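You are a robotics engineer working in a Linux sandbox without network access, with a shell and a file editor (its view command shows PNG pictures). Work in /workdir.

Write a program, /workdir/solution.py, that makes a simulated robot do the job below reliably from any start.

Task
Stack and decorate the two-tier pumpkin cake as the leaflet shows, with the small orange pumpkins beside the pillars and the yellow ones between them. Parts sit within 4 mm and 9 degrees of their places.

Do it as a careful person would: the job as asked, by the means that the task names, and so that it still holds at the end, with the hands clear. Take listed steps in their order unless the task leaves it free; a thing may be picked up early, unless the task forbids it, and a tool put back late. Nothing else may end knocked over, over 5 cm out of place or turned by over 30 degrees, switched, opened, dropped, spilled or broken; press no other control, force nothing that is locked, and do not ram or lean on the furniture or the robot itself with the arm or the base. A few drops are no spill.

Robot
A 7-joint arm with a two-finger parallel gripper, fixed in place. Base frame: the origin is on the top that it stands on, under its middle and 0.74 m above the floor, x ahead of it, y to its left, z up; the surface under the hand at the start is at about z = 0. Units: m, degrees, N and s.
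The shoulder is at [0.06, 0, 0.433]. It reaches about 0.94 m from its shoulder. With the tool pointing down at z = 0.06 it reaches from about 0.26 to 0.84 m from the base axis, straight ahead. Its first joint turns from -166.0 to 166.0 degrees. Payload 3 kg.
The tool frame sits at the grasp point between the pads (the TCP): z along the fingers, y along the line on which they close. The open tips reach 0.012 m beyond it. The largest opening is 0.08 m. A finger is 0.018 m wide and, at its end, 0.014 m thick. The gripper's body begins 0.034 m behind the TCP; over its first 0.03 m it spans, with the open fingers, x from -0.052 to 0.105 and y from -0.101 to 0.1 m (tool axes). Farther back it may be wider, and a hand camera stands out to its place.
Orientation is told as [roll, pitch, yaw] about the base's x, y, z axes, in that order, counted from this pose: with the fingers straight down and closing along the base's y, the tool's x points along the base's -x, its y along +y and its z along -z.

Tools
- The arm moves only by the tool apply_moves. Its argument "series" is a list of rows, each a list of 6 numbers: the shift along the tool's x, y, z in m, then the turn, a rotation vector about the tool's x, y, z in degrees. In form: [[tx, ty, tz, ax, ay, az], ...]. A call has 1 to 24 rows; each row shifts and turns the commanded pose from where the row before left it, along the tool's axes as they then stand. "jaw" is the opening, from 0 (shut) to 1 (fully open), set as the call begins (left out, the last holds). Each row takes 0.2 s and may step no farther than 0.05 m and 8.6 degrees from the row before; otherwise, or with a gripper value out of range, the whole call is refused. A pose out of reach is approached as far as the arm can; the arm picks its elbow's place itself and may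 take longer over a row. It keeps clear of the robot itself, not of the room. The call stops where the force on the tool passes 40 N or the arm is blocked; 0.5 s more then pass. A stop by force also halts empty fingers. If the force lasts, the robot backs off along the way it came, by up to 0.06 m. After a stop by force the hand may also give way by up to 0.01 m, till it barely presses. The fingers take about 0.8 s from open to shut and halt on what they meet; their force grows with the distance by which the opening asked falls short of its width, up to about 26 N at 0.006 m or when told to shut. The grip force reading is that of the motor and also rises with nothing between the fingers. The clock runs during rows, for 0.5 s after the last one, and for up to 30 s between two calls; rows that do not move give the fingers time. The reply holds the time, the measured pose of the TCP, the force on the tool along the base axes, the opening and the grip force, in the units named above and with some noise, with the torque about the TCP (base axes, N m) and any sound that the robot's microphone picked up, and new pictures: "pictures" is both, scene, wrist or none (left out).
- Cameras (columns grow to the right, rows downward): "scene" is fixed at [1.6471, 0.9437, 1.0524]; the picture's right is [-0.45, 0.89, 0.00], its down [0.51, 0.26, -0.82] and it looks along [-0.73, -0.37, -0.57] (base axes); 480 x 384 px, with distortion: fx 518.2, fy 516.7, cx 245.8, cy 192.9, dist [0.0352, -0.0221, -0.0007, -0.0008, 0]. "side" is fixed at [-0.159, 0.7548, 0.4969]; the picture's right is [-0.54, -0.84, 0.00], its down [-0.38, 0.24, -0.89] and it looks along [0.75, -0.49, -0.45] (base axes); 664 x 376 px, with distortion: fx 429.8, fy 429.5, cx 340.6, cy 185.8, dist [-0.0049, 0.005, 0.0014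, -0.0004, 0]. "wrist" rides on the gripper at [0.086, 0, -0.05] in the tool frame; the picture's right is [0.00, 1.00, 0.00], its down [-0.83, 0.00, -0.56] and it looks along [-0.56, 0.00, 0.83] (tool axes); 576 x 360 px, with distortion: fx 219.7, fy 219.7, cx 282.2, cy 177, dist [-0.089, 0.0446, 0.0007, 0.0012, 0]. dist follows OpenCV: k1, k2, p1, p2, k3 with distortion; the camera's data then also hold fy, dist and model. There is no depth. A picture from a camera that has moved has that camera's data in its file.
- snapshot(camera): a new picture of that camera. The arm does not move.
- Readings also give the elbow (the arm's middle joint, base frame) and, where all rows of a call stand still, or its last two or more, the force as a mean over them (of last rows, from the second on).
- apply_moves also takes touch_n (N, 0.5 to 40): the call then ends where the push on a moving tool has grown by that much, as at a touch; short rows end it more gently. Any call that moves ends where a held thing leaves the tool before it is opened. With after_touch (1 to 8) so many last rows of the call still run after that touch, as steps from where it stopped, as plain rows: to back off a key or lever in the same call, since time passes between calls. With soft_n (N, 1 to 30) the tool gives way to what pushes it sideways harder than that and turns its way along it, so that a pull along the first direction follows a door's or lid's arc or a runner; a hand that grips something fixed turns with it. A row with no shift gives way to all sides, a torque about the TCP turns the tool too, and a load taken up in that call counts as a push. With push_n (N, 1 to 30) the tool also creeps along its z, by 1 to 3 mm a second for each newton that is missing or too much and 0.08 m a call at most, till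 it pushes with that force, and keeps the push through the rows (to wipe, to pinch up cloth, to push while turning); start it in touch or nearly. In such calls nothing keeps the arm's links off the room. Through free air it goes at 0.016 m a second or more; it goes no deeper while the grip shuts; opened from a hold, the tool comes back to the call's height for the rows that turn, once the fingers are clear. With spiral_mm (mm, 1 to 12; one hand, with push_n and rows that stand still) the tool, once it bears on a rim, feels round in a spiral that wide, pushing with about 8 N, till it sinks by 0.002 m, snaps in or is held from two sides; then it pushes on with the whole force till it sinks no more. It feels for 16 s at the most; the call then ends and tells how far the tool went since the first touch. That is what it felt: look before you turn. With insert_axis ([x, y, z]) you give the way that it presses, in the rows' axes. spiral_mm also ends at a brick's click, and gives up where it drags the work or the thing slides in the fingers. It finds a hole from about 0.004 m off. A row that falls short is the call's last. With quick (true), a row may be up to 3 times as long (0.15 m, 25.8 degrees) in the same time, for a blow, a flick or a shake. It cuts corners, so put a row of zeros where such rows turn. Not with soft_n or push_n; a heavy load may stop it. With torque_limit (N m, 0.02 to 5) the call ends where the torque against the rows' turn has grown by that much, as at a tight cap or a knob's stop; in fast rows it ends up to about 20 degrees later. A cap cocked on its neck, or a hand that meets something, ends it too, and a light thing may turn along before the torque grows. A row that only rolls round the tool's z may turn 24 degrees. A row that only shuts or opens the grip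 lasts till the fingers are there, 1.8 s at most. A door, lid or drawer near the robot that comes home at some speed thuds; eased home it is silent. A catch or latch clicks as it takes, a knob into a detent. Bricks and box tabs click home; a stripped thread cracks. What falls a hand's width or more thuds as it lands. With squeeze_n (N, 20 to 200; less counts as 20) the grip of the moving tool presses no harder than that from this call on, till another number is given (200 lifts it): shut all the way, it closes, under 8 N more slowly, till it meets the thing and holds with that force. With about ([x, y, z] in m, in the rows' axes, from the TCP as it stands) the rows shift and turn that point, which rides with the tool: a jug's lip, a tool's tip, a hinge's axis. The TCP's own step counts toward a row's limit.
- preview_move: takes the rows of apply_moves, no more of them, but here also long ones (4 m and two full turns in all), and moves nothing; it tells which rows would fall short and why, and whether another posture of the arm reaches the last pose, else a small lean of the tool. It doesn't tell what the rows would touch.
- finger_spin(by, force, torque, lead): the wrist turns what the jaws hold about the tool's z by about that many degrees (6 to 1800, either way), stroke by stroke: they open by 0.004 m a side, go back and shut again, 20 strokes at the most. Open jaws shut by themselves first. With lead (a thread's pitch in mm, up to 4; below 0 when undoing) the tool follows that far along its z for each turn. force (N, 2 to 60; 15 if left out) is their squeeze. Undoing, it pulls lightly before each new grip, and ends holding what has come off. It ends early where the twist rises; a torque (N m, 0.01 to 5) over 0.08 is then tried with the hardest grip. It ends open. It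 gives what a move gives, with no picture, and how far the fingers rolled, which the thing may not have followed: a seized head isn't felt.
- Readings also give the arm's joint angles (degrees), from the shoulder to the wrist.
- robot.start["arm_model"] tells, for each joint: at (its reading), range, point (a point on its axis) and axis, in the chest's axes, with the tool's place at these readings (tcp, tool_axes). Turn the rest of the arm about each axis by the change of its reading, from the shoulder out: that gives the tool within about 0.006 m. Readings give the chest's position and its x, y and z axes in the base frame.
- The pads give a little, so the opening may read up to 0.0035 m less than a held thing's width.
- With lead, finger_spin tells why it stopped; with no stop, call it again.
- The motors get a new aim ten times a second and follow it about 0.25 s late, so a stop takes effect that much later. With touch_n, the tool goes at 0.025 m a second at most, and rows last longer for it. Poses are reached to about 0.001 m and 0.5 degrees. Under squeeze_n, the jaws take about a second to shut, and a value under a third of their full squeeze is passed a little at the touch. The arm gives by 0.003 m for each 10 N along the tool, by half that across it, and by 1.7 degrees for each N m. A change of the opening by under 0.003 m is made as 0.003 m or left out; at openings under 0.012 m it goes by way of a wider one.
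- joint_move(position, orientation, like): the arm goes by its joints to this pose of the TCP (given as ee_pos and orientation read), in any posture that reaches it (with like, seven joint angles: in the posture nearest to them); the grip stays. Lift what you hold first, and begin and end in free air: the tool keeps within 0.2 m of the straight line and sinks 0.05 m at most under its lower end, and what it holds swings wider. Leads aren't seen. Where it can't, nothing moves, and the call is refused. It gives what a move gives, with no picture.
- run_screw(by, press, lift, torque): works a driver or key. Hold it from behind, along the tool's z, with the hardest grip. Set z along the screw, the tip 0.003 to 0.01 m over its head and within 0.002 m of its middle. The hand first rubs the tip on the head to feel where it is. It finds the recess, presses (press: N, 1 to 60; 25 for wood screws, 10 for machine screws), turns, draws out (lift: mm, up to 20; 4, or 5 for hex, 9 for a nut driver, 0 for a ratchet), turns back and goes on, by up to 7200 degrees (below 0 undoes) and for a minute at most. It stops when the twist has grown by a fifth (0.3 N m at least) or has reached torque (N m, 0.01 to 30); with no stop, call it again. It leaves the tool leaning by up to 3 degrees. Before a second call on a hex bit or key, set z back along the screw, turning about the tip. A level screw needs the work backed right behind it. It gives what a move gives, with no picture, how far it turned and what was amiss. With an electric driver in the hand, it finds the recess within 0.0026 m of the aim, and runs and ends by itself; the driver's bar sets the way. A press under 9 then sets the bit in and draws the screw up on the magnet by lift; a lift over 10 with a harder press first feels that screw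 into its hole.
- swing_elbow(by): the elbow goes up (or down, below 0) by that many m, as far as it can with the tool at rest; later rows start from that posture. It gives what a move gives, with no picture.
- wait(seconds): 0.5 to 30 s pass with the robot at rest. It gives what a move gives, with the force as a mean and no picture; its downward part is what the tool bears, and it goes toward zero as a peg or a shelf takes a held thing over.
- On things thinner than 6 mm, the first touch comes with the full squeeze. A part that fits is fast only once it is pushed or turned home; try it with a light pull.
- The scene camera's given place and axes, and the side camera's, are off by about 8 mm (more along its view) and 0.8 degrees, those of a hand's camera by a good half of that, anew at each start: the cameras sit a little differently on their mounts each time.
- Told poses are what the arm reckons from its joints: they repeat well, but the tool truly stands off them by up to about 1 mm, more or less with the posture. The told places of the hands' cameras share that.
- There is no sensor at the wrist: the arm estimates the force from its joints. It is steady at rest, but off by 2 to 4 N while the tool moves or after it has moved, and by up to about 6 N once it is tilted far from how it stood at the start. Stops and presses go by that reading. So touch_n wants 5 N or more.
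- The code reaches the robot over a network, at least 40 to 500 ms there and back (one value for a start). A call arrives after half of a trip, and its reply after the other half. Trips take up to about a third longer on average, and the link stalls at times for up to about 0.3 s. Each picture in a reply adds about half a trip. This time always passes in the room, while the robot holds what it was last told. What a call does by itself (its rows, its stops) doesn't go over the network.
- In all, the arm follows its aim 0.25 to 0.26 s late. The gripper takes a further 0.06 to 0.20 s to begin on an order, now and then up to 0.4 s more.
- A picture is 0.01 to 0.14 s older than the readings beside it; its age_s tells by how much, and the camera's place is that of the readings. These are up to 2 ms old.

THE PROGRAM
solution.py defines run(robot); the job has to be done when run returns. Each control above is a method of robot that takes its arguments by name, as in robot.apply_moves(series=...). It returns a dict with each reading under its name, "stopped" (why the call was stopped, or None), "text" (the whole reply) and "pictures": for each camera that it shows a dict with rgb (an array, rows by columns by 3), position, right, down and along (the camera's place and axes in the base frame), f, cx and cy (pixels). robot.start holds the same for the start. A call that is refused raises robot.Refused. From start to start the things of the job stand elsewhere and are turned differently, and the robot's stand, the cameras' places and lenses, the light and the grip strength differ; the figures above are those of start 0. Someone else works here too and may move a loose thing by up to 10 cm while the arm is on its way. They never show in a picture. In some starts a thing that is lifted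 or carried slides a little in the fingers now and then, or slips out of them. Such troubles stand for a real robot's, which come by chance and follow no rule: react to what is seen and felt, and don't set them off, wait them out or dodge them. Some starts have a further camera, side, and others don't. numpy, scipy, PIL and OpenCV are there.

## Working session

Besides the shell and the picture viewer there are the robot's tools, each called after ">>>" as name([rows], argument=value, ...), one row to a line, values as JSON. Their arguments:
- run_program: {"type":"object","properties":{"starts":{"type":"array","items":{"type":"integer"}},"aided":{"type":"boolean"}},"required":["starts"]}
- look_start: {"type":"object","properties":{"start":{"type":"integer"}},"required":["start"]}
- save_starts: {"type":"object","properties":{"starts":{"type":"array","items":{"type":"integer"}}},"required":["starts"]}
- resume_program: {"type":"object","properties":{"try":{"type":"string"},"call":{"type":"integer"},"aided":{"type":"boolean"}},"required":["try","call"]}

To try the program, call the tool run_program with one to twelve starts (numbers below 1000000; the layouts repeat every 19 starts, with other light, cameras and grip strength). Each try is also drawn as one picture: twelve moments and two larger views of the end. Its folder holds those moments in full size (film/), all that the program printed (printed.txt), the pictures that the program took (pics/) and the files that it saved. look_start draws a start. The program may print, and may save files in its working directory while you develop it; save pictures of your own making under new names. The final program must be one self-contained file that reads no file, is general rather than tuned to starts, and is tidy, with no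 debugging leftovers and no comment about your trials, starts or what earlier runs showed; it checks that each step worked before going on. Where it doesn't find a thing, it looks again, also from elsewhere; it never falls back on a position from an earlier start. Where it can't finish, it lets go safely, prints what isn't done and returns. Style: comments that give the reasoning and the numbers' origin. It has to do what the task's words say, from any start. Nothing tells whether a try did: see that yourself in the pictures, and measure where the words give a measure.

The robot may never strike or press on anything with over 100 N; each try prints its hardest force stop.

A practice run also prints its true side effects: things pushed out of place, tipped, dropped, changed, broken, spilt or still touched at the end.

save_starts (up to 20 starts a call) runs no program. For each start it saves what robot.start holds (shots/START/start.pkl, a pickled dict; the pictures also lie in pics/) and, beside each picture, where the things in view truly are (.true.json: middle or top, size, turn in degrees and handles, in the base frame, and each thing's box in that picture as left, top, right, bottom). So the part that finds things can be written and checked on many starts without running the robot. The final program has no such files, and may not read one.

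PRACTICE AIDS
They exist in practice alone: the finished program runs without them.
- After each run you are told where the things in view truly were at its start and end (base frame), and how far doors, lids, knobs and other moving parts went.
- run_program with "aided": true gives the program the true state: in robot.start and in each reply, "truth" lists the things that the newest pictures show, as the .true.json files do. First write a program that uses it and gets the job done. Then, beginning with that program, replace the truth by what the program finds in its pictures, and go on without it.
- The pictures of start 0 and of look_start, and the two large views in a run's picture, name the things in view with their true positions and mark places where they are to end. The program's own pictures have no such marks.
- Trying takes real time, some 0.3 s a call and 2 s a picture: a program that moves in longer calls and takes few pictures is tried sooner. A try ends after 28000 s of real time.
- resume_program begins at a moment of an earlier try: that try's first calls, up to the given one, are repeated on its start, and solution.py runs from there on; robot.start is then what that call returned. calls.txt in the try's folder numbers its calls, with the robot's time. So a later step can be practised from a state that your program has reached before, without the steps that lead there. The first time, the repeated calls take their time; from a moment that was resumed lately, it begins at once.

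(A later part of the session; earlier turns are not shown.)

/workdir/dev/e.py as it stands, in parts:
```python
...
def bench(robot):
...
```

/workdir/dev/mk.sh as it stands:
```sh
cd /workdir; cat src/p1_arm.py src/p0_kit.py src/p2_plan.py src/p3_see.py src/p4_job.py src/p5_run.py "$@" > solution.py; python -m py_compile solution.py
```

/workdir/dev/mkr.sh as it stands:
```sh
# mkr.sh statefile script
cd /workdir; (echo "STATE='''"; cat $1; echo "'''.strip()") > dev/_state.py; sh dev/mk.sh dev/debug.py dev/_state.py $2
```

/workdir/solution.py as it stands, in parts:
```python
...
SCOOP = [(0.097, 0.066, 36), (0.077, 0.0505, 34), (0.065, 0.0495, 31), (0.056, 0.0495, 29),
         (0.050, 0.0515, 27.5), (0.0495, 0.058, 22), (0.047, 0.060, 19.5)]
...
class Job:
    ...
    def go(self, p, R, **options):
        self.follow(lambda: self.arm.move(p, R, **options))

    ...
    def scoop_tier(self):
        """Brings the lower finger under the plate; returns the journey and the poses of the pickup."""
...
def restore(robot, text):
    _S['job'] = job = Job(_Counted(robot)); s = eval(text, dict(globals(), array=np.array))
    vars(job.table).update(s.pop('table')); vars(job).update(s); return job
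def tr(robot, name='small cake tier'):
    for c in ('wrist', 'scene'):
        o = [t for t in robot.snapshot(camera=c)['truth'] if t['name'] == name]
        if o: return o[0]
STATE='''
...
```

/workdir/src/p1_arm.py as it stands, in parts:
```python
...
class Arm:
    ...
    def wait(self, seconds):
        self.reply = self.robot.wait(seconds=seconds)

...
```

View /workdir/runs/131_start11/film.png

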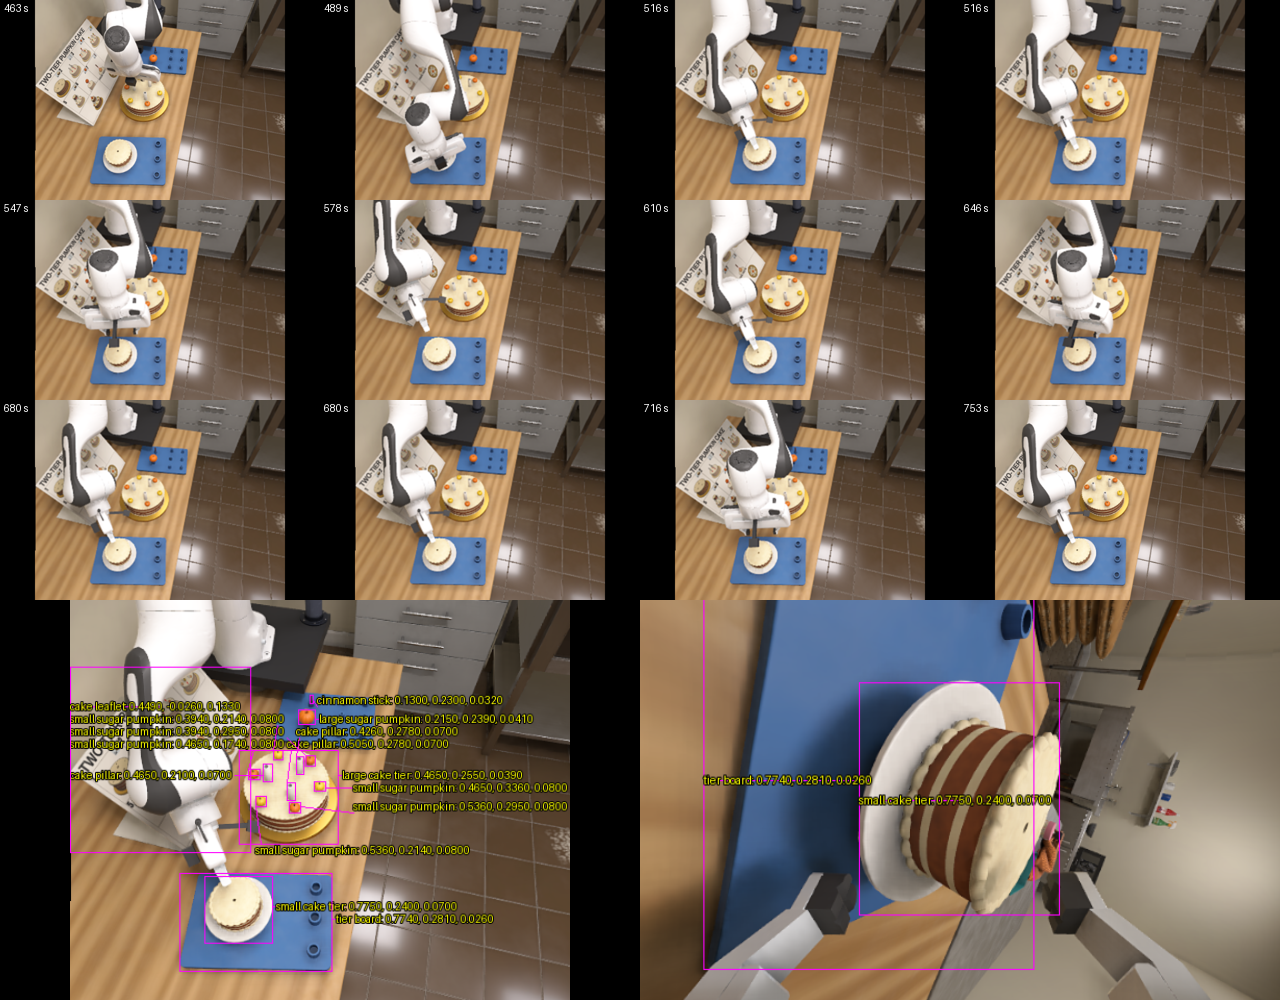

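```bash
cd /workdir; grep -il "chord" runs/*/solution.py dev/*.py src*/*.py | head; for r in runs/0[0-4]*; do echo "$(basename $r) $(head -c 130 $r/printed.txt | tr '\n' '|')"; done | awk '!s[substr($0,1,3)]++' | cut -c1-150
```

```text
002_start1 
003_start0 [{'name': 'cake pillar', 'centre': [0.684, 0.355, 0.07], 'size': [0.016, 0.016, 0.115], 'yaw': -177.0, 'tilt': 0, 'foot_top_z': [0
004_start17 jm [0.45 0.25 0.36] err [-0.1  0.1  0.1] deg [-0.1  0.2 -0.2] like [ 33.  -9.  -0. 140.  -0.  49.   3.] q [32.2, -9.0, 0.5, 140.1,
005_start0 go [ 0.5078 -0.0248  0.3707] err mm [-0.2  0.2  0.5] deg [0. 0. 0.] F [0.3, -0.4, 1.0] M [-0.02, -0.01, -0.17] w 0.0799 0.0 q [-36
006_start0 go [ 0.5078 -0.0248  0.3707] err mm [-0.2  0.2  0.5] deg [0. 0. 0.] F [0.3, -0.4, 1.0] M [-0.02, -0.01, -0.17] w 0.0799 0.0 q [-36
007_start0 jaw 0.08 -> 0.0796 0.2 [0.4282, 0.2756, 0.2398] [-0.5, -25.2, 25.2] F [0.6, -0.3, 0.3] [0.13, 0.27, -0.03] 168.2|go [0.4282 0.2756
008_start0 jaw 0.016 -> 0.0155 0.2 [0.4282, 0.2756, 0.2399] [-0.5, -25.2, 25.2] F [0.6, -0.4, 0.4] [0.13, 0.27, -0.03] 168.0|go [0.4282 0.275
009_start0 go [ 0.5078 -0.0248  0.3907] err mm [-0.5  0.2  0.2] deg [-0.   0.   0.1] F [0.2, -0.4, 1.3] M [-0.03, 0.01, -0.13] w 0.0799 0.0 q
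010_start0 [[ 0.06  -0.     0.433]| [ 0.06  -0.     0.433]| [ 0.049  0.007  0.749]| [ 0.132  0.002  0.752]| [ 0.488 -0.023  0.589]| [ 0.488 -
011_start0 go [ 0.5078 -0.0248  0.3207] err mm [-0.2 -0.2  0.3] deg [0. 0. 0.] F [0.2, -1.2, -0.6] M [0.07, 0.1, -0.26] w 0.0799 0.0 q [-38  
012_start0 go [0.4283 0.2755 0.34  ] err mm [-0.5  0.6 -0.1] deg [0.  0.  0.1] F [0.8, 0.1, -0.3] M [0.11, 0.35, -0.14] w 0.0346 0.1 q [ 157 
013_start0 jaw 0.08 -> 0.0796 0.2 [0.4282, 0.2756, 0.2399] [-0.5, -25.2, 25.2] F [0.5, -0.4, 0.4] [0.14, 0.26, -0.02] 168.0|go [0.4282 0.2756
014_start0 25.75|jm [0.7023 0.2473 0.2448] err [-0.2 -0.   0.2] deg [-0.1 -0.3 -0.1] like [  32.   36.   -1.  105.  -91.   55. -134.] q [32.5
015_start0 26.5|jm [0.7042 0.246  0.2439] err [ 0.2 -0.1  0.5] deg [-0.2 -0.1  0. ] like [  31.   36.   -1.  105.  -90.   54. -135.] q [31.6,
016_start0 jm [0.7091 0.2522 0.2328] err [-0.1 -0.1  0.3] deg [ 0.1  0.1 -0.2] like [  31.   40.    1.   99.  -82.   59. -137.] q [31.4, 40.1
017_start0 jm [0.7091 0.2522 0.2328] err [-0.1 -0.1  0.3] deg [ 0.1  0.1 -0.2] like [  31.   40.    1.   99.  -82.   59. -137.] q [31.4, 40.1
018_start0    th 41.0|jm [0.6869 0.2479 0.2125] err [ 0.  -0.5  0.2] deg [-0.1  0.  -0.1] like [  26.   35.    1.  108.  -85.   39. -143.] q 
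019_start0 jm [0.687  0.2478 0.2125] err [ 0.5 -0.3  0.5] deg [ 0.  -0.2 -0. ] like [  26.   35.    1.  108.  -84.   39. -144.] q [25.9, 34.8
020_start0    TRUTH held [([0.772, 0.2, 0.076], -176.0, 8, [0.03, 0.123])] w 0.0068 25.8 F [0.9, -2.8, 2.2] [0.04, -0.3, 0.01]|   TRUTH open 
021_start0    TRUTH held [([0.771, 0.2, 0.078], -177.0, 10, [0.028, 0.127])] w 0.0061 26.1 F [4.7, -4.5, -0.1] [-0.05, -0.27, -0.09]|   TRUTH
022_start0    TRUTH held [([0.771, 0.2, 0.079], -177.0, 14, [0.023, 0.134])] w 0.004 26.1 F [2.3, -5.7, 0.0] [0.0, -0.37, -0.08]|   TRUTH ope
023_start0 jm [0.7183 0.2603 0.2326] err [0.7 0.  0.1] deg [ 0.2  0.1 -0.2] like [  31.   46.    3.   88.  -72.   69. -140.] q [31.6, 46.2, 2
024_start0 jm [0.7214 0.2272 0.196 ] err [0.  0.  0.5] deg [ 0.1 -0.  -0.1] like [19. 43. -0. 90. -0. 46. 46.] q [19.1, 43.0, -0.1, 90.5, 0.2
025_start0 jm [0.7214 0.2272 0.196 ] err [0.3 0.  0.5] deg [ 0.2 -0.  -0. ] like [19. 43. -0. 90. -0. 46. 46.] q [19.1, 43.0, -0.2, 90.5, 0.5
026_start0 jm [0.7182 0.257  0.2123] err [ 0.5  0.4 -0.2] deg [-0.  -0.1 -0.2] like [  31.   47.    3.   90.  -75.   67. -138.] q [31.5, 47.4
027_start0 jm [0.7799 0.1762 0.196 ] err [ 0.2 -0.2  0. ] deg [-0.2 -0.1  0.1] like [  14.   51.   -0.   76.   -0.   53. -111.] q [13.9, 50.9
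028_start0 jm [0.7916 0.189  0.196 ] err [-0.  -0.4  0.2] deg [-0.4 -0.  -0. ] like [  14.   54.    0.   70.   -0.   56. -136.] q [13.6, 54.0
029_start0 par      shift -11.0 side  0.7 z  59.8 tilt 16 yaw -175.0 tip r  32.4 w 0.0508 f 1.8 err [0. 0. 0.] []|[1.2, 2.4, 2.1, 2.4, 2.4]|w
030_start0 jm [0.7155 0.2602 0.2138] err [ 0.1 -0.1  0.3] deg [0.  0.  0.1] like [  32.   48.    2.   89.  -76.   69. -137.] q [32.5, 47.4, 1
031_start0 jm [0.7916 0.189  0.196 ] err [ 0.3  0.5 -0.2] deg [ 0.1 -0.1 -0.1] like [  14.   54.    0.   70.   -0.   56. -136.] q [13.7, 54.1
032_start0 a7       shift -13.2 side  0.2 z  54.2 tilt 8 yaw -177.0 tip r  49.9 w 0.0126 f 0.0 err [0. 0. 0.] []|g        shift -14.6 side  0
033_start0 a7       shift -13.2 side  0.2 z  54.2 tilt 8 yaw -177.0 tip r  49.9 w 0.0126 f 0.0 err [0. 0. 0.] []|g        shift -14.6 side  0
034_start0 go [0.4283 0.2755 0.44  ] err mm [ -13.6   33.8 -134.8] deg [-0.6  2.2  2.2] F [0.8, -1.6, 0.4] M [0.16, 0.21, -0.04] w 0.0346 0.1
035_start0 g        shift -14.2 side  0.6 z  55.3 tilt 9 yaw -178.0 tip r  51.0 w 0.0086 f 19.7 err [0.6 0.  1.7] []|   th 33.5|a12      shif
036_start0 jm [0.16 0.52 0.2 ] err [-0.1  0.   0.2] deg [-0.1  0.3 -0.2] like [ 79.  20.  -0. 131.  -0.  29.  22.] q [78.7, 19.5, 0.3, 131.5,
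037_start0 jm [0.7916 0.189  0.196 ] err [ 0.1 -0.2  0.5] deg [ 0.1 -0.1 -0.2] like [  14.   54.    0.   70.   -0.   56. -136.] q [13.7, 54.0
038_start0    th 24|go [0.7015 0.2398 0.0978] err mm [ 3.6 -1.5  1.8] deg [ 0.2  0.3 -0.7] F [3.8, -4.4, -1.0] M [0.27, 0.44, 0.13] w 0.0022 
039_start0    th 36.75|o0.012   shift -16.6 side  0.0 z  54.4 tilt 11 yaw -177.0 tip r  50.9 w 0.0187 f 0.9 err [-0.4  0.6  0.4] []|[-1.2, -2
040_start0 in       shift   7.3 side 21.8 z  56.3 tilt 27 yaw 172.0 tip r  30.6 w 0.0799 f 0.1 err [-0.4  0.7  0.7] []|a13      shift  23.6 s
041_start0 in       shift  -0.8 side  0.6 z  52.0 tilt 0 yaw -176.0 tip r  38.9 w 0.0796 f 0.1 err [0.2 0.2 0.3] []|a13      shift  -3.2 side
042_start0 g        shift -14.6 side  0.6 z  55.2 tilt 8 yaw -177.0 tip r  51.2 w 0.0086 f 16.1 err [ 0.3 -0.1  1.2] []|up       shift -14.6 
043_start0 w        shift -50.0 side  0.2 z  42.3 tilt 27 yaw -175.0 tip r  63.7 w 0.0101 f 0.1 err [-0.2 -0.6  0.4] []|o12      shift -51.4 
044_start0 39       shift -54.5 side -0.0 z  42.3 tilt 27 yaw -176.0 tip r  51.7 w 0.0101 f 0.1 err [0.1 0.4 0.4] []|jaw 0 -> 0.0054 21.0 [0.
045_start0 in       shift -55.0 side  0.8 z  42.3 tilt 27 yaw -176.0 tip r  52.3 w 0.0104 f 0.1 err [0.1 0.3 0.1] []|STOP stopped in row 3: t
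046_start0 clear 1.8|clear 4.3|clear 4.0|clear 4.6|42       shift -95.3 side -0.4 z  32.8 tilt 24 yaw -153.0 tip r  67.7 w 0.0101 f 0.1 err [
047_start0 39       shift -54.5 side -0.0 z  42.3 tilt 27 yaw -176.0 tip r  51.4 w 0.0101 f 0.1 err [-0.3  0.5  0.3] []|shut     shift -55.8 
048_start0 jm [0.757 0.209 0.2  ] err [0.3 0.1 0.3] deg [-0.1  0.2  0.2] like [17. 48. -0. 81. -0. 51.  2.] q [16.6, 47.9, 0.1, 81.0, 0.0, 51
049_start0 held     shift -15.9 side -0.0 z  54.5 tilt 22 yaw -169.0 tip r  37.9 w 0.0374 f 7.2 err [0. 0. 0.] ['taken']|open     shift -19.5head: cannot open 'runs/002_start1/printed.txt' for reading: No such file or directory
```

```bash
cd /workdir; tail -22 runs/048_start0/solution.py | cut -c1-220; cut -c1-170 runs/048_start0/printed.txt | head -30; echo; tail -14 runs/024_start0/solution.py | cut -c1-200;
```

```text
    a.go(T-0.04*g+z+0.04*Z,R,step=0.02); a.go(T-0.04*g+z,R,step=0.008)
    a.go(T+(S-0.0325)*g+z,R,step=0.003); a.go(T-0.035*g+z,R); a.go(T-0.035*g+z+0.12*Z,R)
    return T+S*g
def path(a,poses,**kw):
    rows=[]
    for p,R,n in poses:
        p0,Ra=a.cmd; rv=Rot.from_matrix(Ra.T@R).as_rotvec()
        for i in range(n):
            Ri=Ra@Rot.from_rotvec(rv*i/n).as_matrix(); rows.append([float(x) for x in (*(Ri.T@(p-p0)/n),*np.degrees(rv/n))])
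        a.cmd=(p,R)
    a.r=a.robot.apply_moves(series=rows,**kw)
    if a.r['stopped']: print('STOP',a.r['stopped']); a.cmd=(a.p,a.R)
def run(robot):
    a=begin(robot)
    T=np.array([0.757,0.209,0]); R=tool(15,0); e=az(195); C=T
    jaw(a,0.08); a.go(a.p+0.08*Z)
    jm(a,T+0.2*Z,R)
    a.go(T+0.122*Z,R,step=0.02); trs(a,'above',C,e); print(a.r['contact_force'])
    for z in (0.113,0.108,0.103,0.096,0.088,0.080):
        a.go(T+z*Z,R,step=0.002); trs(a,f'z{z}',C,e); print(a.r['contact_force'])
    a.go(T+0.10*Z,R,step=0.004); trs(a,'lift',C,e); print(a.r['contact_force'])
    a.r=robot.wait(seconds=5); trs(a,'5s',C,e)
jm [0.757 0.209 0.2  ] err [0.3 0.1 0.3] deg [-0.1  0.2  0.2] like [17. 48. -0. 81. -0. 51.  2.] q [16.6, 47.9, 0.1, 81.0, 0.0, 51.3, 1.5] fk err [-0.3 -0.1 -0.8] F [-0.1
above    shift   0.0 side  0.0 z  52.0 tilt 0 yaw -177.0 tip r  58.7 w 0.0796 f 0.1 err [-0.1 -0.1  0.7] []
[0.5, 0.0, 1.1]
go [0.757 0.209 0.113] err mm [0.2 0.  2.5] deg [0.  0.  0.2] F [-3.0, -0.7, 10.3] M [-0.14, 0.22, 0.21] w 0.0796 0.0 q [17 57  0 78  0 45  2] t 178.3 None []
z0.113   shift  -1.0 side  0.3 z  50.0 tilt 0 yaw -177.0 tip r  53.5 w 0.0796 f 0.0 err [0.2 0.  2.5] []
[-3.0, -0.7, 10.3]
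go [0.757 0.209 0.108] err mm [0.5 0.2 3.4] deg [0.  0.  0.2] F [-1.8, 0.3, 11.3] M [-0.26, 0.24, 0.1] w 0.0796 0.2 q [17 58  0 78  0 45  2] t 179.8 None []
z0.108   shift  -1.0 side  0.3 z  48.0 tilt 0 yaw -177.0 tip r  51.4 w 0.0796 f 0.2 err [0.5 0.2 3.4] []
[-1.8, 0.3, 11.3]
go [0.757 0.209 0.103] err mm [0.4 0.2 3.5] deg [ 0.  -0.1  0.2] F [-1.3, -0.9, 8.6] M [0.04, 0.17, 0.06] w 0.0796 0.0 q [17 58  0 77  0 44  2] t 181.5 None []
z0.103   shift  -1.9 side  0.5 z  46.0 tilt 0 yaw -177.0 tip r  48.5 w 0.0796 f 0.0 err [0.4 0.2 3.5] []
[-1.3, -0.9, 8.6]
go [0.757 0.209 0.096] err mm [0.7 0.3 5.1] deg [ 0.  -0.1  0.2] F [1.7, 0.4, 12.8] M [-0.08, 0.33, 0.15] w 0.0799 0.3 q [17 59  0 77  0 44  2] t 183.2 None []
z0.096   shift  -4.1 side  0.1 z  43.0 tilt 0 yaw -177.0 tip r  46.1 w 0.0799 f 0.3 err [0.7 0.3 5.1] []
[1.7, 0.4, 12.8]
go [0.757 0.209 0.088] err mm [1.3 0.4 7.8] deg [0.  0.  0.2] F [-2.9, -1.0, 17.8] M [-0.03, 0.19, 0.19] w 0.0796 0.4 q [16 60  0 76  0 44  2] t 185.2 None []
z0.088   shift  -5.1 side  0.3 z  40.0 tilt 0 yaw -177.0 tip r  43.8 w 0.0796 f 0.4 err [1.3 0.4 7.8] []
[-2.9, -1.0, 17.8]
go [0.757 0.209 0.08 ] err mm [ 1.4  0.2 10.5] deg [ 0.  -0.1  0.2] F [-7.9, -1.6, 27.6] M [-0.33, 0.18, 0.04] w 0.0799 0.9 q [16 60  0 76  0 44  2] t 187.1 None []
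z0.08    shift  -5.1 side  0.3 z  38.0 tilt 0 yaw -177.0 tip r  40.5 w 0.0799 f 0.9 err [ 1.4  0.2 10.5] []
[-7.9, -1.6, 27.6]
lift     shift  -4.1 side  0.1 z  41.0 tilt 0 yaw -177.0 tip r  46.8 w 0.0796 f 0.0 err [-0.2 -0.2 -0.2] []
[0.3, -1.3, 0.8]
5s       shift  -4.1 side  0.1 z  41.0 tilt 0 yaw -177.0 tip r  46.9 w 0.0796 f 0.0 err [-0.1 -0.1 -0.1] []

def begin(robot):
    a=Arm(robot); st=pickle.load(open('/workdir/shots/0/start.pkl','rb')); a.kin=Kin(st); return a
def run(robot):
    a=begin(robot)
    T=np.array([0.757,0.209,0]); yaw=-27; e=az(yaw); R=tool(yaw,0); z=0.076*Z
    jaw(a,0.08); a.go(a.p+0.1*Z)
    jm(a,T-0.04*e+z+0.12*Z,R)
    a.go(T-0.04*e+z+0.04*Z,R,step=0.02); trw(a,'above')
    a.go(T-0.04*e+z,R,step=0.005); trw(a,'down')
    for s in (-30,-25,-20,-15,-10,-5,0,5,11):
        a.go(T+s*1e-3*e+z,R,step=0.002); trw(a,f's{s}')
    p,R=a.cmd
    a.go(p+0.01*Z,R,step=0.002); trw(a,'lift')
    a.go(p+0.04*Z,R,step=0.004); trw(a,'lift2')
```

```bash
cd /workdir; grep -v "^go\|^jm" runs/024_start0/printed.txt | cut -c1-150 | head -16; tail -12 runs/025_start0/solution.py | cut -c1-200;  grep -v "^go\|^jm" runs/025_start0/printed.txt | cut -c1-150 | head -24
```

```text
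   TRUTH above [([0.757, 0.209, 0.073], -177.0, 0, [0.04, 0.106])] w 0.0796 0.1 F [0.2, -0.2, 1.5] [0.11, 0.11, 0.02]
   TRUTH down [([0.757, 0.209, 0.073], -177.0, 0, [0.04, 0.106])] w 0.0796 0.0 F [1.2, -0.1, 1.9] [-0.09, 0.44, 0.05]
   TRUTH s-30 [([0.76, 0.206, 0.073], -178.0, 0, [0.04, 0.106])] w 0.0799 1.2 F [-1.0, 0.9, 1.8] [-0.18, 0.08, 0.02]
   TRUTH s-25 [([0.765, 0.204, 0.073], -178.0, 0, [0.04, 0.106])] w 0.0799 0.3 F [-2.7, 0.6, 3.5] [-0.17, 0.01, -0.01]
   TRUTH s-20 [([0.766, 0.204, 0.073], -177.0, 0, [0.04, 0.107])] w 0.0799 1.1 F [-8.6, 2.6, 3.8] [-0.29, -0.05, -0.03]
   TRUTH s-15 [([0.771, 0.202, 0.074], -177.0, 2, [0.038, 0.109])] w 0.0799 1.3 F [-7.6, 3.5, 4.7] [-0.16, 0.19, -0.01]
   TRUTH s-10 [([0.776, 0.2, 0.073], -177.0, 1, [0.038, 0.109])] w 0.0799 1.0 F [-5.7, 2.8, 3.8] [0.11, 0.07, -0.01]
   TRUTH s-5 [([0.78, 0.198, 0.074], -177.0, 2, [0.038, 0.109])] w 0.0799 1.1 F [-4.4, 2.8, 0.7] [0.02, 0.08, -0.15]
   TRUTH s0 [([0.786, 0.195, 0.074], -177.0, 2, [0.037, 0.11])] w 0.0799 0.6 F [-5.1, 3.1, 2.6] [0.09, 0.04, -0.13]
   TRUTH s5 [([0.79, 0.193, 0.074], -177.0, 4, [0.036, 0.113])] w 0.0799 1.2 F [-5.0, 1.5, -0.7] [-0.03, -0.02, -0.19]
   TRUTH s11 [([0.796, 0.19, 0.074], -177.0, 4, [0.035, 0.114])] w 0.0799 1.6 F [-6.0, 3.7, 4.9] [-0.04, 0.04, -0.02]
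   TRUTH lift [([0.798, 0.186, 0.075], -176.0, 8, [0.03, 0.121])] w 0.0796 0.0 F [0.1, -1.1, -0.8] [0.08, 0.21, -0.15]
   TRUTH lift2 [([0.798, 0.186, 0.075], -176.0, 8, [0.03, 0.121])] w 0.0796 0.1 F [0.7, 0.3, 0.6] [-0.11, 0.24, -0.07]
    jaw(a,0.08); a.go(a.p+0.1*Z)
    jm(a,T-0.04*e+z+0.12*Z,R)
    a.go(T-0.04*e+z+0.04*Z,R,step=0.02)
    a.go(T-0.04*e+z,R,step=0.005)
    for s in (-34,-32,-30):
        a.go(T+s*1e-3*e+z,R,step=0.002); trw(a,f's{s}')
    for w in (0.077,0.074,0.071):
        jaw(a,w,3); trw(a,f'w{w}')
    a.go(T-0.028*e+z,R,step=0.002); trw(a,'push')
    p,R=a.cmd
    a.go(p+0.004*Z,R,step=0.002); trw(a,'lift')
    a.go(p+0.02*Z,R,step=0.004); trw(a,'lift2')
   TRUTH s-34 [([0.757, 0.208, 0.073], -177.0, 0, [0.04, 0.106])] w 0.0796 0.3 F [-0.3, 0.8, 0.8] [-0.17, 0.26, 0.08]
   TRUTH s-32 [([0.758, 0.207, 0.073], -178.0, 0, [0.04, 0.106])] w 0.0799 0.8 F [-0.1, 1.0, 0.5] [-0.15, 0.2, 0.04]
   TRUTH s-30 [([0.76, 0.206, 0.073], -178.0, 0, [0.04, 0.106])] w 0.0799 0.6 F [0.1, 1.9, 1.4] [-0.17, 0.25, 0.06]
   TRUTH w0.077 [([0.762, 0.205, 0.073], -178.0, 0, [0.04, 0.106])] w 0.0763 1.1 F [0.1, 1.0, 1.0] [-0.16, 0.27, 0.04]
   TRUTH w0.074 [([0.764, 0.204, 0.073], -179.0, 0, [0.04, 0.106])] w 0.0731 1.6 F [0.5, 1.0, 1.0] [-0.15, 0.31, 0.04]
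   TRUTH w0.071 [([0.765, 0.204, 0.073], -178.0, 0, [0.04, 0.106])] w 0.0706 2.2 F [0.0, 1.1, 1.2] [-0.16, 0.29, 0.02]
   TRUTH push [([0.766, 0.204, 0.073], -178.0, 0, [0.04, 0.106])] w 0.0706 2.2 F [-3.8, 1.4, 2.0] [-0.15, 0.33, 0.04]
   TRUTH lift [([0.767, 0.203, 0.074], -178.0, 3, [0.036, 0.112])] w 0.0706 1.1 F [-1.8, 1.9, 0.1] [0.0, 0.34, 0.04]
   TRUTH lift2 [([0.768, 0.202, 0.075], -178.0, 6, [0.033, 0.117])] w 0.0698 0.1 F [1.5, -0.1, 0.4] [-0.03, 0.15, -0.18]
```

```bash
cd /workdir; cp dev/e3.py dev/e.py; cat >> dev/e.py <<'EOF'
def run(robot):
    job,arm,P,rep,st,enter,call=bench(robot); Z=[0.0]*6; J=lambda mm: mm/80
    def opened(w=80): call([Z],jaw=J(w),squeeze_n=200)
    res=[]
    for w in np.arange(43.0,45.7,0.2):
        opened(); call([Z],jaw=J(w)); res.append((arm.width*1e3-w,w))
    print(*['%.1f:%.1f'%(w,e) for e,w in res])
    w=max(r for r in res if 43.5<r[1]+r[0]<45.1)[1]; enter()
    for i in range(10):
        print('%.1f'%w,call([Z],jaw=J(w)),call([Z]),call([Z])); f=arm.squeeze; opened()
        if f<3.5: w-=4
EOF
sh dev/mkr.sh runs/092_start11/state292_add_part.txt dev/e.py
```

```text
(no output)
```

>>> resume_program(try="092_start11", call=292, aided=true)

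```text
start 11: the program ran to its end; ended at 685 s after 82 calls; force stops 0; side effects: cake upper broken; cake upper is still touched; picture: runs/132_start11/film.png
truly, at the start (base frame, m): cake pillar middle [0.687, 0.38, 0.07], turned -169.0 degrees; cake pillar middle [0.751, 0.393, 0.07], turned -169.0 degrees; cake pillar middle [0.814, 0.406, 0.07], turned -169.0 degrees; small sugar pumpkin middle [0.223, 0.401, 0.036], turned -174.0 degrees; small sugar pumpkin middle [0.158, 0.394, 0.036], turned -174.0 degrees; small sugar pumpkin middle [0.165, 0.329, 0.036], turned -174.0 degrees; small sugar pumpkin middle [0.23, 0.336, 0.036], turned -174.0 degrees; small sugar pumpkin middle [0.093, 0.387, 0.036], turned -174.0 degrees; small sugar pumpkin middle [0.1, 0.322, 0.036], turned -174.0 degrees; small cake tier middle [0.781, 0.246, 0.073], turned -169.0 degrees; large sugar pumpkin middle [0.215, 0.239, 0.041], turned -174.0 degrees; cinnamon stick middle [0.13, 0.23, 0.032], turned -174.0 degrees; large cake tier middle [0.465, 0.255, 0.039], turned -180.0 degrees; cake leaflet middle [0.449, -0.026, 0.133], turned 178.0 degrees
truly, at the end (base frame, m): cake pillar middle [0.465, 0.21, 0.07], turned -46.0 degrees; cake pillar middle [0.505, 0.278, 0.07], turned -113.0 degrees; cake pillar middle [0.425, 0.278, 0.07], turned -112.0 degrees; small sugar pumpkin middle [0.465, 0.174, 0.08], turned 6.0 degrees; small sugar pumpkin middle [0.536, 0.214, 0.08], turned 81.0 degrees; small sugar pumpkin middle [0.394, 0.295, 0.08], turned 172.0 degrees; small sugar pumpkin middle [0.464, 0.336, 0.08], turned -164.0 degrees; small sugar pumpkin middle [0.535, 0.295, 0.08], turned 147.0 degrees; small sugar pumpkin middle [0.394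, 0.214, 0.08], turned 66.0 degrees; small cake tier middle [0.458, 0.26, 0.149], turned -177.0 degrees; large sugar pumpkin middle [0.215, 0.239, 0.041], turned -174.0 degrees; cinnamon stick middle [0.13, 0.23, 0.032], turned -174.0 degrees; large cake tier middle [0.465, 0.255, 0.039], turned -180.0 degrees; cake leaflet middle [0.449, -0.026, 0.133], turned 178.0 degrees; tier board middle [0.774, 0.281, 0.026], turned -169.0 degrees; decoration board middle [0.17, 0.285, 0.017], turned -174.0 degrees
43.0:0.0 43.2:-0.2 43.4:-0.4 43.6:0.4 43.8:0.2 44.0:-0.0 44.2:-0.2 44.4:-0.4 44.6:0.4 44.8:0.2 45.0:-0.0 45.2:-0.2 45.4:-0.4 45.6:0.4
43.6 1.9:43.8/0.0S1 1.3:43.6/1.1S1 1.1:44.0/3.3
39.6 1.9:36.4/28.8S1 1.6:39.2/3.1 1.1:39.2/2.8
35.6 1.9:34.8/9.5S1 1.1:34.8/9.3 1.2:34.8/9.2
35.6 1.8:34.8/9.6S1 1.1:34.8/9.4 1.2:34.8/9.6
35.6 1.5:36.4/5.5 1.2:36.4/6.2 1.2:36.4/6.4
35.6 1.7:35.6/10.1 0.7:35.2/8.5S1 1.2:35.2/8.3
35.6 1.8:34.8/8.7S1 1.1:34.8/8.6 1.2:34.8/8.8
35.6 2.0:35.8/1.9S1 1.1:35.2/2.8S1 1.2:35.2/3.4
31.6 1.8:31.8/0.2S1 1.2:30.4/28.3S1 1.7:31.4/3.7
31.6 1.6:32.2/3.0 1.2:32.0/2.5 1.1:32.0/3.2
```

```bash
cd /workdir; grep -n "jaw 0.0450" -A2 runs/131_start11/all.txt | cut -c1-160; sed -n 1,3p runs/131_start11/calls.txt | cut -c1-200; grep -n "squeeze_n.: 20\b" -A1 runs/131_start11/calls.txt | cut -c1-260 | head
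```

```text
24:24 apply 1 jaw 0.0450 522.9 [0.7575, 0.2259, 0.0953] [70.6, 0.0, -48.8] [6.1, 1.6, 0.6] 0.0604 0.7 
25-25 apply 1  526.5 [0.7577, 0.2256, 0.0958] [70.6, 0.3, -48.7] [6.5, 2.2, 1.6] 0.0452 4.2 
26-26 apply 1  527.7 [0.7577, 0.2256, 0.0958] [70.6, 0.3, -48.7] [6.6, 2.4, 1.5] 0.0452 5.4 
--
59:59 apply 1 jaw 0.0450 597.0 [0.7589, 0.2242, 0.0963] [70.6, 0.1, -48.6] [6.9, 1.4, 0.4] 0.0606 0.3 
60-60 apply 1  600.6 [0.7593, 0.2237, 0.0967] [70.5, 0.2, -48.4] [6.4, 1.9, 1.1] 0.0454 1.7 
61-61 apply 1  601.8 [0.7589, 0.2237, 0.0963] [70.5, 0.2, -48.4] [6.4, 1.8, 1.1] 0.0452 1.8 
--
104:104 apply 1 jaw 0.0450 690.8 [0.7586, 0.224, 0.0962] [70.7, 0.0, -48.7] [6.0, 2.5, 1.2] 0.0604 0.6 
105-105 apply 1  694.4 [0.7589, 0.2236, 0.0961] [70.8, 0.1, -48.7] [7.0, 2.8, 1.5] 0.0452 1.2 
106-106 apply 1  695.6 [0.759, 0.2236, 0.0961] [70.8, 0.1, -48.7] [7.0, 2.9, 1.5] 0.0452 1.4 
1 3.0 s joint_move
2 4.1 s apply_moves
3 8.5 s joint_move
```

```bash
cd /workdir; cp dev/e3.py dev/e.py; cat >> dev/e.py <<'EOF'
def run(robot):
    job,arm,P,rep,st,enter,call=bench(robot); Z=[0.0]*6; J=lambda mm: mm/80; M=[0,0.003,0,0,0,0]; N=[0,-0.003,0,0,0,0]
    def opened(w=80): call([Z],jaw=J(w),squeeze_n=200)
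    o=[]
    for i in range(8): opened(); o.append(call([M if i%2 else N],jaw=J(13))); call([Z])
    print(*o); enter(); w=44
    for i,w0 in enumerate([80,78,76,74,72,70]*3):
        opened(w0); print(w0,w,call([Z],jaw=J(w)),call([Z]),end=' | ' if i%2==0 else '\n')
        if arm.squeeze<3.5: w-=4
        if w<35: break
EOF
sh dev/mkr.sh runs/092_start2/state285_add_part.txt dev/e.py
```

```text
(no output)
```

>>> resume_program(try="092_start2", call=285, aided=true)

```text
start 2: the program ran to its end; ended at 564 s after 92 calls; force stops 0; side effects: cake upper is still touched; picture: runs/133_start2/film.png
truly, at the start (base frame, m): cake pillar middle [0.682, 0.393, 0.07], turned 175.0 degrees; cake pillar middle [0.747, 0.386, 0.07], turned 175.0 degrees; cake pillar middle [0.812, 0.38, 0.07], turned 175.0 degrees; small sugar pumpkin middle [0.234, 0.394, 0.036], turned -177.0 degrees; small sugar pumpkin middle [0.169, 0.39, 0.036], turned -177.0 degrees; small sugar pumpkin middle [0.173, 0.325, 0.036], turned -177.0 degrees; small sugar pumpkin middle [0.238, 0.329, 0.036], turned -177.0 degrees; small sugar pumpkin middle [0.104, 0.386, 0.036], turned -177.0 degrees; small sugar pumpkin middle [0.108, 0.322, 0.036], turned -177.0 degrees; small cake tier middle [0.733, 0.237, 0.073], turned 175.0 degrees; large sugar pumpkin middle [0.218, 0.233, 0.041], turned -177.0 degrees; cinnamon stick middle [0.134, 0.228, 0.032], turned -177.0 degrees; cake leaflet middle [0.403, -0.033, 0.133], turned 173.0 degrees; large cake tier middle [0.465, 0.255, 0.039], turned -180.0 degrees
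truly, at the end (base frame, m): cake pillar middle [0.504, 0.278, 0.07], turned -147.0 degrees; cake pillar middle [0.425, 0.278, 0.07], turned -97.0 degrees; cake pillar middle [0.465, 0.21, 0.07], turned -96.0 degrees; small sugar pumpkin middle [0.535, 0.295, 0.08], turned 108.0 degrees; small sugar pumpkin middle [0.465, 0.335, 0.08], turned -167.0 degrees; small sugar pumpkin middle [0.465, 0.174, 0.08], turned -12.0 degrees; small sugar pumpkin middle [0.394, 0.214, 0.08], turned 154.0 degrees; small sugar pumpkin middle [0.394, 0.296, 0.08], turned -136.0 degrees; small sugar pumpkin middle [0.535, 0.215, 0.08], turned 34.0 degrees; small cake tier middle [0.452, 0.263, 0.164], turned -177.0 degrees; large sugar pumpkin middle [0.218, 0.233, 0.041], turned -177.0 degrees; cinnamon stick middle [0.134, 0.228, 0.032], turned -177.0 degrees; large cake tier middle [0.465, 0.255, 0.039], turned 180.0 degrees; cake leaflet middle [0.403, -0.033, 0.133], turned 173.0 degrees; tier board middle [0.736, 0.272, 0.026], turned 175.0 degrees; decoration board middle [0.176, 0.28, 0.017], turned -177.0 degrees
1.3:12.6/0.1 1.3:12.6/0.1 1.4:12.6/0.0 1.3:13.3/0.0 1.4:12.9/0.0 1.3:12.6/0.1 1.4:13.3/0.0 1.3:12.6/0.0
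80 44 1.2:45.9/6.7 0.9:45.6/6.7 | 78 44 1.3:45.6/6.7 0.8:45.6/6.6
76 44 1.2:45.6/6.4 0.9:45.6/6.6 | 74 44 1.2:45.6/6.4 0.9:45.6/6.2
72 44 1.1:45.6/6.6 0.8:45.2/6.6 | 70 44 1.2:45.6/7.1 0.9:45.2/6.5
80 44 1.3:45.9/6.3 0.8:45.6/6.3 | 78 44 1.0:45.6/6.7 0.8:45.6/6.2
76 44 1.2:45.6/6.7 0.9:45.6/6.8 | 74 44 1.3:45.6/6.1 0.8:45.6/5.4
72 44 1.1:45.6/7.0 0.8:45.2/7.1 | 70 44 1.7:45.2/7.3 0.9:45.2/6.9
80 44 1.3:45.6/6.1 0.8:45.6/6.3 | 78 44 1.2:45.6/6.7 0.8:45.6/6.1
76 44 1.2:45.6/6.7 0.8:45.6/6.8 | 74 44 1.2:45.6/7.0 0.8:45.6/6.5
72 44 1.2:45.6/6.8 0.9:45.2/6.2 | 70 44 1.1:45.6/7.0 0.8:45.2/6.9
```

```bash
cd /workdir; cat >> dev/e3.py <<'EOF'
def pedestal(robot,cases,scoops=3):
    job=restore(robot,STATE); arm=job.arm; table=job.table; job.check_hold=lambda: None; Z=[0.0]*6
    best=job.planner.best; cache={}
    def cbest(ways,ob,least=0.001):
        if least!=0.0005: return best(ways,ob,least)
        if not cache: cache[0]=best(ways,ob,least)
        return cache[0]
    job.planner.best=cbest
    def st(): return '%.1f/%.1f%s'%(arm.width*1e3,arm.squeeze,'S' if arm.reply['stopped'] else '')
    def call(rows,**k): arm.reply=job.robot.apply_moves(series=rows,**k); return st()
    def depth():
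        t=tr(job.robot); return (arm.R.T@(t['centre']-arm.p))[2]*1e3
    cases=list(cases); less=0
    for s in range(scoops):
        try: journey,poses=job.scoop_tier()
        except Trouble: return
        job.go(*poses[len(SCOOP)])
        while cases:
            w,sq=cases.pop(0); print('%g,%d'%(w-less,sq),call([Z],jaw=(w-less)/80,squeeze_n=sq),call([Z]),end=' '); f=arm.squeeze; d=depth(); print('d%.0f'%d,end=' | ')
            call([Z],jaw=1,squeeze_n=200)
            if f<3: less+=4
            if d>42 or less>4: break
        print()
        for pose in poses[len(SCOOP)-1::-1]: job.go(*pose,step=0.005 if pose is not poses[0] else 0.02,turn=2)
        if not cases or less>4: return
EOF
cp dev/e3.py dev/e.py; cat >> dev/e.py <<'EOF'
def run(robot): pedestal(robot,[(44,200)]*10)
EOF
sh dev/mkr.sh runs/092_start0/state237_take_tier.txt dev/e.py; cp solution.py /tmp/s0.py
```

```text
(no output)
```

>>> resume_program(try="092_start0", call=237, aided=true)

```text
start 0: the program ran to its end; ended at 562 s after 118 calls; force stops 0; side effects: cake upper broken; picture: runs/134_start0/film.png
truly, at the start (base frame, m): cake pillar middle [0.684, 0.355, 0.07], turned -177.0 degrees; cake pillar middle [0.749, 0.358, 0.07], turned -177.0 degrees; cake pillar middle [0.814, 0.362, 0.07], turned -177.0 degrees; small sugar pumpkin middle [0.262, 0.37, 0.036], turned -178.0 degrees; small sugar pumpkin middle [0.198, 0.368, 0.036], turned -178.0 degrees; small sugar pumpkin middle [0.2, 0.303, 0.036], turned -178.0 degrees; small sugar pumpkin middle [0.265, 0.305, 0.036], turned -178.0 degrees; small sugar pumpkin middle [0.133, 0.365, 0.036], turned -178.0 degrees; small sugar pumpkin middle [0.135, 0.3, 0.036], turned -178.0 degrees;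 small cake tier middle [0.757, 0.209, 0.073], turned -177.0 degrees; large sugar pumpkin middle [0.244, 0.21, 0.041], turned -178.0 degrees; cinnamon stick middle [0.159, 0.206, 0.032], turned -178.0 degrees; cake leaflet middle [0.465, -0.025, 0.133], turned 180.0 degrees; large cake tier middle [0.465, 0.255, 0.039], turned -180.0 degrees
truly, at the end (base frame, m): cake pillar middle [0.503, 0.277, 0.07], turned -83.0 degrees; cake pillar middle [0.426, 0.277, 0.07], turned -109.0 degrees; cake pillar middle [0.464, 0.21, 0.07], turned -102.0 degrees; small sugar pumpkin middle [0.535, 0.296, 0.08], turned 112.0 degrees; small sugar pumpkin middle [0.465, 0.336, 0.08], turned -168.0 degrees; small sugar pumpkin middle [0.465, 0.174, 0.08], turned -12.0 degrees; small sugar pumpkin middle [0.394, 0.214, 0.08], turned 123.0 degrees; small sugar pumpkin middle [0.396, 0.296, 0.08], turned -133.0 degrees; small sugar pumpkin middle [0.535, 0.214, 0.08], turned 117.0 degrees; small cake tier middle [0.763, 0.211, 0.07], turned -176.0 degrees; large sugar pumpkin middle [0.244, 0.21, 0.041], turned -178.0 degrees; cinnamon stick middle [0.159, 0.206, 0.032], turned -178.0 degrees; tier board middle [0.756, 0.244, 0.026], turned -177.0 degrees; large cake tier middle [0.465, 0.255, 0.039], turned -180.0 degrees; cake leaflet middle [0.465, -0.025, 0.133], turned 180.0 degrees
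44,200 46.1/5.0 45.0/4.9 d38 | 44,200 40.0/1.1S 44.6/2.3 d44 | 
40,200 41.4/5.5 41.8/6.1 d39 | 40,200 42.1/5.9 41.8/6.8 d42 | 40,200 41.8/6.4 41.4/6.6 d45 | 
40,200 42.1/6.2 40.3/1.5S d41 |
```

```bash
cd /workdir; sh dev/mkr.sh runs/092_start12/state235_take_tier.txt dev/e.py
```

```text
(no output)
```

>>> resume_program(try="092_start12", call=235, aided=true)

```text
start 12: the program ran to its end; ended at 644 s after 118 calls; force stops 0; side effects: none; picture: runs/135_start12/film.png
truly, at the start (base frame, m): cake pillar middle [0.702, 0.316, 0.07], turned 179.0 degrees; cake pillar middle [0.767, 0.315, 0.07], turned 179.0 degrees; cake pillar middle [0.832, 0.315, 0.07], turned 179.0 degrees; small sugar pumpkin middle [0.264, 0.366, 0.036], turned -178.0 degrees; small sugar pumpkin middle [0.199, 0.364, 0.036], turned -178.0 degrees; small sugar pumpkin middle [0.202, 0.299, 0.036], turned -178.0 degrees; small sugar pumpkin middle [0.267, 0.302, 0.036], turned -178.0 degrees; small sugar pumpkin middle [0.134, 0.362, 0.036], turned -178.0 degrees; small sugar pumpkin middle [0.137, 0.297, 0.036], turned -178.0 degrees; small cake tier middle [0.766, 0.165, 0.073], turned 179.0 degrees; large sugar pumpkin middle [0.245, 0.206, 0.041], turned -178.0 degrees; cinnamon stick middle [0.16, 0.203, 0.032], turned -178.0 degrees; cake leaflet middle [0.483, -0.079, 0.133], turned 178.0 degrees; large cake tier middle [0.465, 0.205, 0.039], turned -180.0 degrees
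truly, at the end (base frame, m): cake pillar middle [0.426, 0.227, 0.07], turned -51.0 degrees; cake pillar middle [0.465, 0.16, 0.07], turned -125.0 degrees; cake pillar middle [0.504, 0.227, 0.07], turned -115.0 degrees; small sugar pumpkin middle [0.395, 0.245, 0.08], turned -163.0 degrees; small sugar pumpkin middle [0.395, 0.164, 0.08], turned 152.0 degrees; small sugar pumpkin middle [0.535, 0.245, 0.08], turned -168.0 degrees; small sugar pumpkin middle [0.535, 0.164, 0.08], turned 122.0 degrees; small sugar pumpkin middle [0.465, 0.124, 0.08], turned 32.0 degrees; small sugar pumpkin middle [0.465, 0.286, 0.08], turned -164.0 degrees; small cake tier middle [0.768, 0.167, 0.073], turned -179.0 degrees; large sugar pumpkin middle [0.245, 0.206, 0.041], turned -178.0 degrees; cinnamon stick middle [0.16, 0.203, 0.032], turned -178.0 degrees; tier board middle [0.766, 0.2, 0.026], turned 179.0 degrees; large cake tier middle [0.465, 0.205, 0.039], turned -180.0 degrees; cake leaflet middle [0.483, -0.079, 0.133], turned 178.0 degrees
44,200 45.6/5.2 45.2/5.5 d38 | 44,200 45.2/5.6 45.2/4.8 d42 | 
44,200 45.6/5.8 45.2/5.0 d38 | 44,200 45.6/5.3 45.2/4.9 d42 | 
44,200 45.2/5.6 45.2/5.0 d39 | 44,200 45.6/5.4 45.2/5.0 d42 |
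```

```bash
cd /workdir; cp dev/e3.py dev/e.py; cat >> dev/e.py <<'EOF'
def run(robot):
    job=restore(robot,STATE); arm=job.arm; job.check_hold=lambda: None; Z=[0.0]*6
    r=robot.preview_move(series=[Z]); print(list(r), r['text'][:300])
    journey,poses=job.scoop_tier(); job.go(*poses[len(SCOOP)])
    def st(): return '%.1f:%.1f/%.1f%s'%(arm.reply['clock']-t0,arm.width*1e3,arm.squeeze,'S' if arm.reply['stopped'] else '')
    t0=arm.reply['clock']; arm.reply=robot.apply_moves(series=[Z],jaw=44/80); o=[st()]
    for i in range(8): arm.reply=robot.swing_elbow(by=0.0); o.append(st())
    print(*o); o=[]
    for i in range(14): arm.reply=robot.wait(seconds=0.5); o.append(st())
    print(*o); o=[]
    for i in range(14): arm.reply=robot.apply_moves(series=[Z]); o.append(st())
    print(*o)
EOF
sh dev/mkr.sh runs/092_start0/state237_take_tier.txt dev/e.py
```

```text
(no output)
```

>>> resume_program(try="092_start0", call=237, aided=true)

```text
start 0: the program ran to its end; ended at 463 s after 63 calls; force stops 0; side effects: cake upper is still touched; picture: runs/136_start0/film.png
truly, at the start (base frame, m): cake pillar middle [0.684, 0.355, 0.07], turned -177.0 degrees; cake pillar middle [0.749, 0.358, 0.07], turned -177.0 degrees; cake pillar middle [0.814, 0.362, 0.07], turned -177.0 degrees; small sugar pumpkin middle [0.262, 0.37, 0.036], turned -178.0 degrees; small sugar pumpkin middle [0.198, 0.368, 0.036], turned -178.0 degrees; small sugar pumpkin middle [0.2, 0.303, 0.036], turned -178.0 degrees; small sugar pumpkin middle [0.265, 0.305, 0.036], turned -178.0 degrees; small sugar pumpkin middle [0.133, 0.365, 0.036], turned -178.0 degrees; small sugar pumpkin middle [0.135, 0.3, 0.036], turned -178.0 degrees; small cake tier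 middle [0.757, 0.209, 0.073], turned -177.0 degrees; large sugar pumpkin middle [0.244, 0.21, 0.041], turned -178.0 degrees; cinnamon stick middle [0.159, 0.206, 0.032], turned -178.0 degrees; cake leaflet middle [0.465, -0.025, 0.133], turned 180.0 degrees; large cake tier middle [0.465, 0.255, 0.039], turned -180.0 degrees
truly, at the end (base frame, m): cake pillar middle [0.503, 0.277, 0.07], turned -83.0 degrees; cake pillar middle [0.426, 0.277, 0.07], turned -109.0 degrees; cake pillar middle [0.464, 0.21, 0.07], turned -102.0 degrees; small sugar pumpkin middle [0.535, 0.296, 0.08], turned 112.0 degrees; small sugar pumpkin middle [0.465, 0.336, 0.08], turned -168.0 degrees; small sugar pumpkin middle [0.465, 0.174, 0.08], turned -12.0 degrees; small sugar pumpkin middle [0.394, 0.214, 0.08], turned 123.0 degrees; small sugar pumpkin middle [0.396, 0.296, 0.08], turned -133.0 degrees; small sugar pumpkin middle [0.535, 0.214, 0.08], turned 117.0 degrees; small cake tier middle [0.761, 0.212, 0.078], turned -178.0 degrees; large sugar pumpkin middle [0.244, 0.21, 0.041], turned -178.0 degrees; cinnamon stick middle [0.159, 0.206, 0.032], turned -178.0 degrees; tier board middle [0.755, 0.243, 0.026], turned -177.0 degrees; large cake tier middle [0.465, 0.255, 0.039], turned -180.0 degrees; cake leaflet middle [0.465, -0.025, 0.133], turned 180.0 degrees
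['stopped', 'text', 'every row is in reach', 'truth', 'pictures'] every row is in reach
2.0:45.0/5.3 3.0:45.0/5.4 3.9:45.0/5.0 4.9:45.0/5.3 5.9:45.0/5.9 6.9:45.0/4.5 7.9:45.0/4.8 8.9:45.0/5.6 9.8:45.0/5.4
11.0:45.0/4.9 12.2:45.0/5.3 13.4:45.0/5.6 14.6:45.0/5.0 15.7:45.0/5.4 16.9:45.0/5.4 18.1:45.0/5.6 19.3:45.0/5.1 20.5:45.0/5.0 21.6:45.0/5.2 22.8:45.0/4.9 24.0:45.0/5.2 25.2:45.0/5.5 26.4:45.0/5.3
27.3:45.0/4.9 28.2:45.0/5.3 29.0:45.0/5.1 29.9:45.0/4.8 30.8:45.0/5.7 31.7:45.0/4.8 32.5:45.0/4.8 33.4:45.0/5.2 34.3:45.0/5.2 35.2:45.0/5.9 36.1:45.0/5.5 37.0:45.0/5.5 37.9:45.0/5.0 38.8:45.0/5.5
```

```bash
cd /workdir; cp dev/e3.py dev/e.py; cat >> dev/e.py <<'EOF'
def run(robot):
    job,arm,P,rep,st,enter,call=bench(robot); Z=[0.0]*6; J=lambda mm: mm/80
    def opened(w=80): call([Z],jaw=J(w),squeeze_n=200)
    o=[]
    for i in range(6): opened(); o.append(call([Z],jaw=J(62)))
    print('free',*o); enter()
    for w in (62,56,53,51,50):
        o=[]
        for i in range(6): opened(); o.append(call([Z],jaw=J(w))); 
        print(w,*o)
EOF
sh dev/mkr.sh runs/092_start11/state292_add_part.txt dev/e.py
```

```text
(no output)
```

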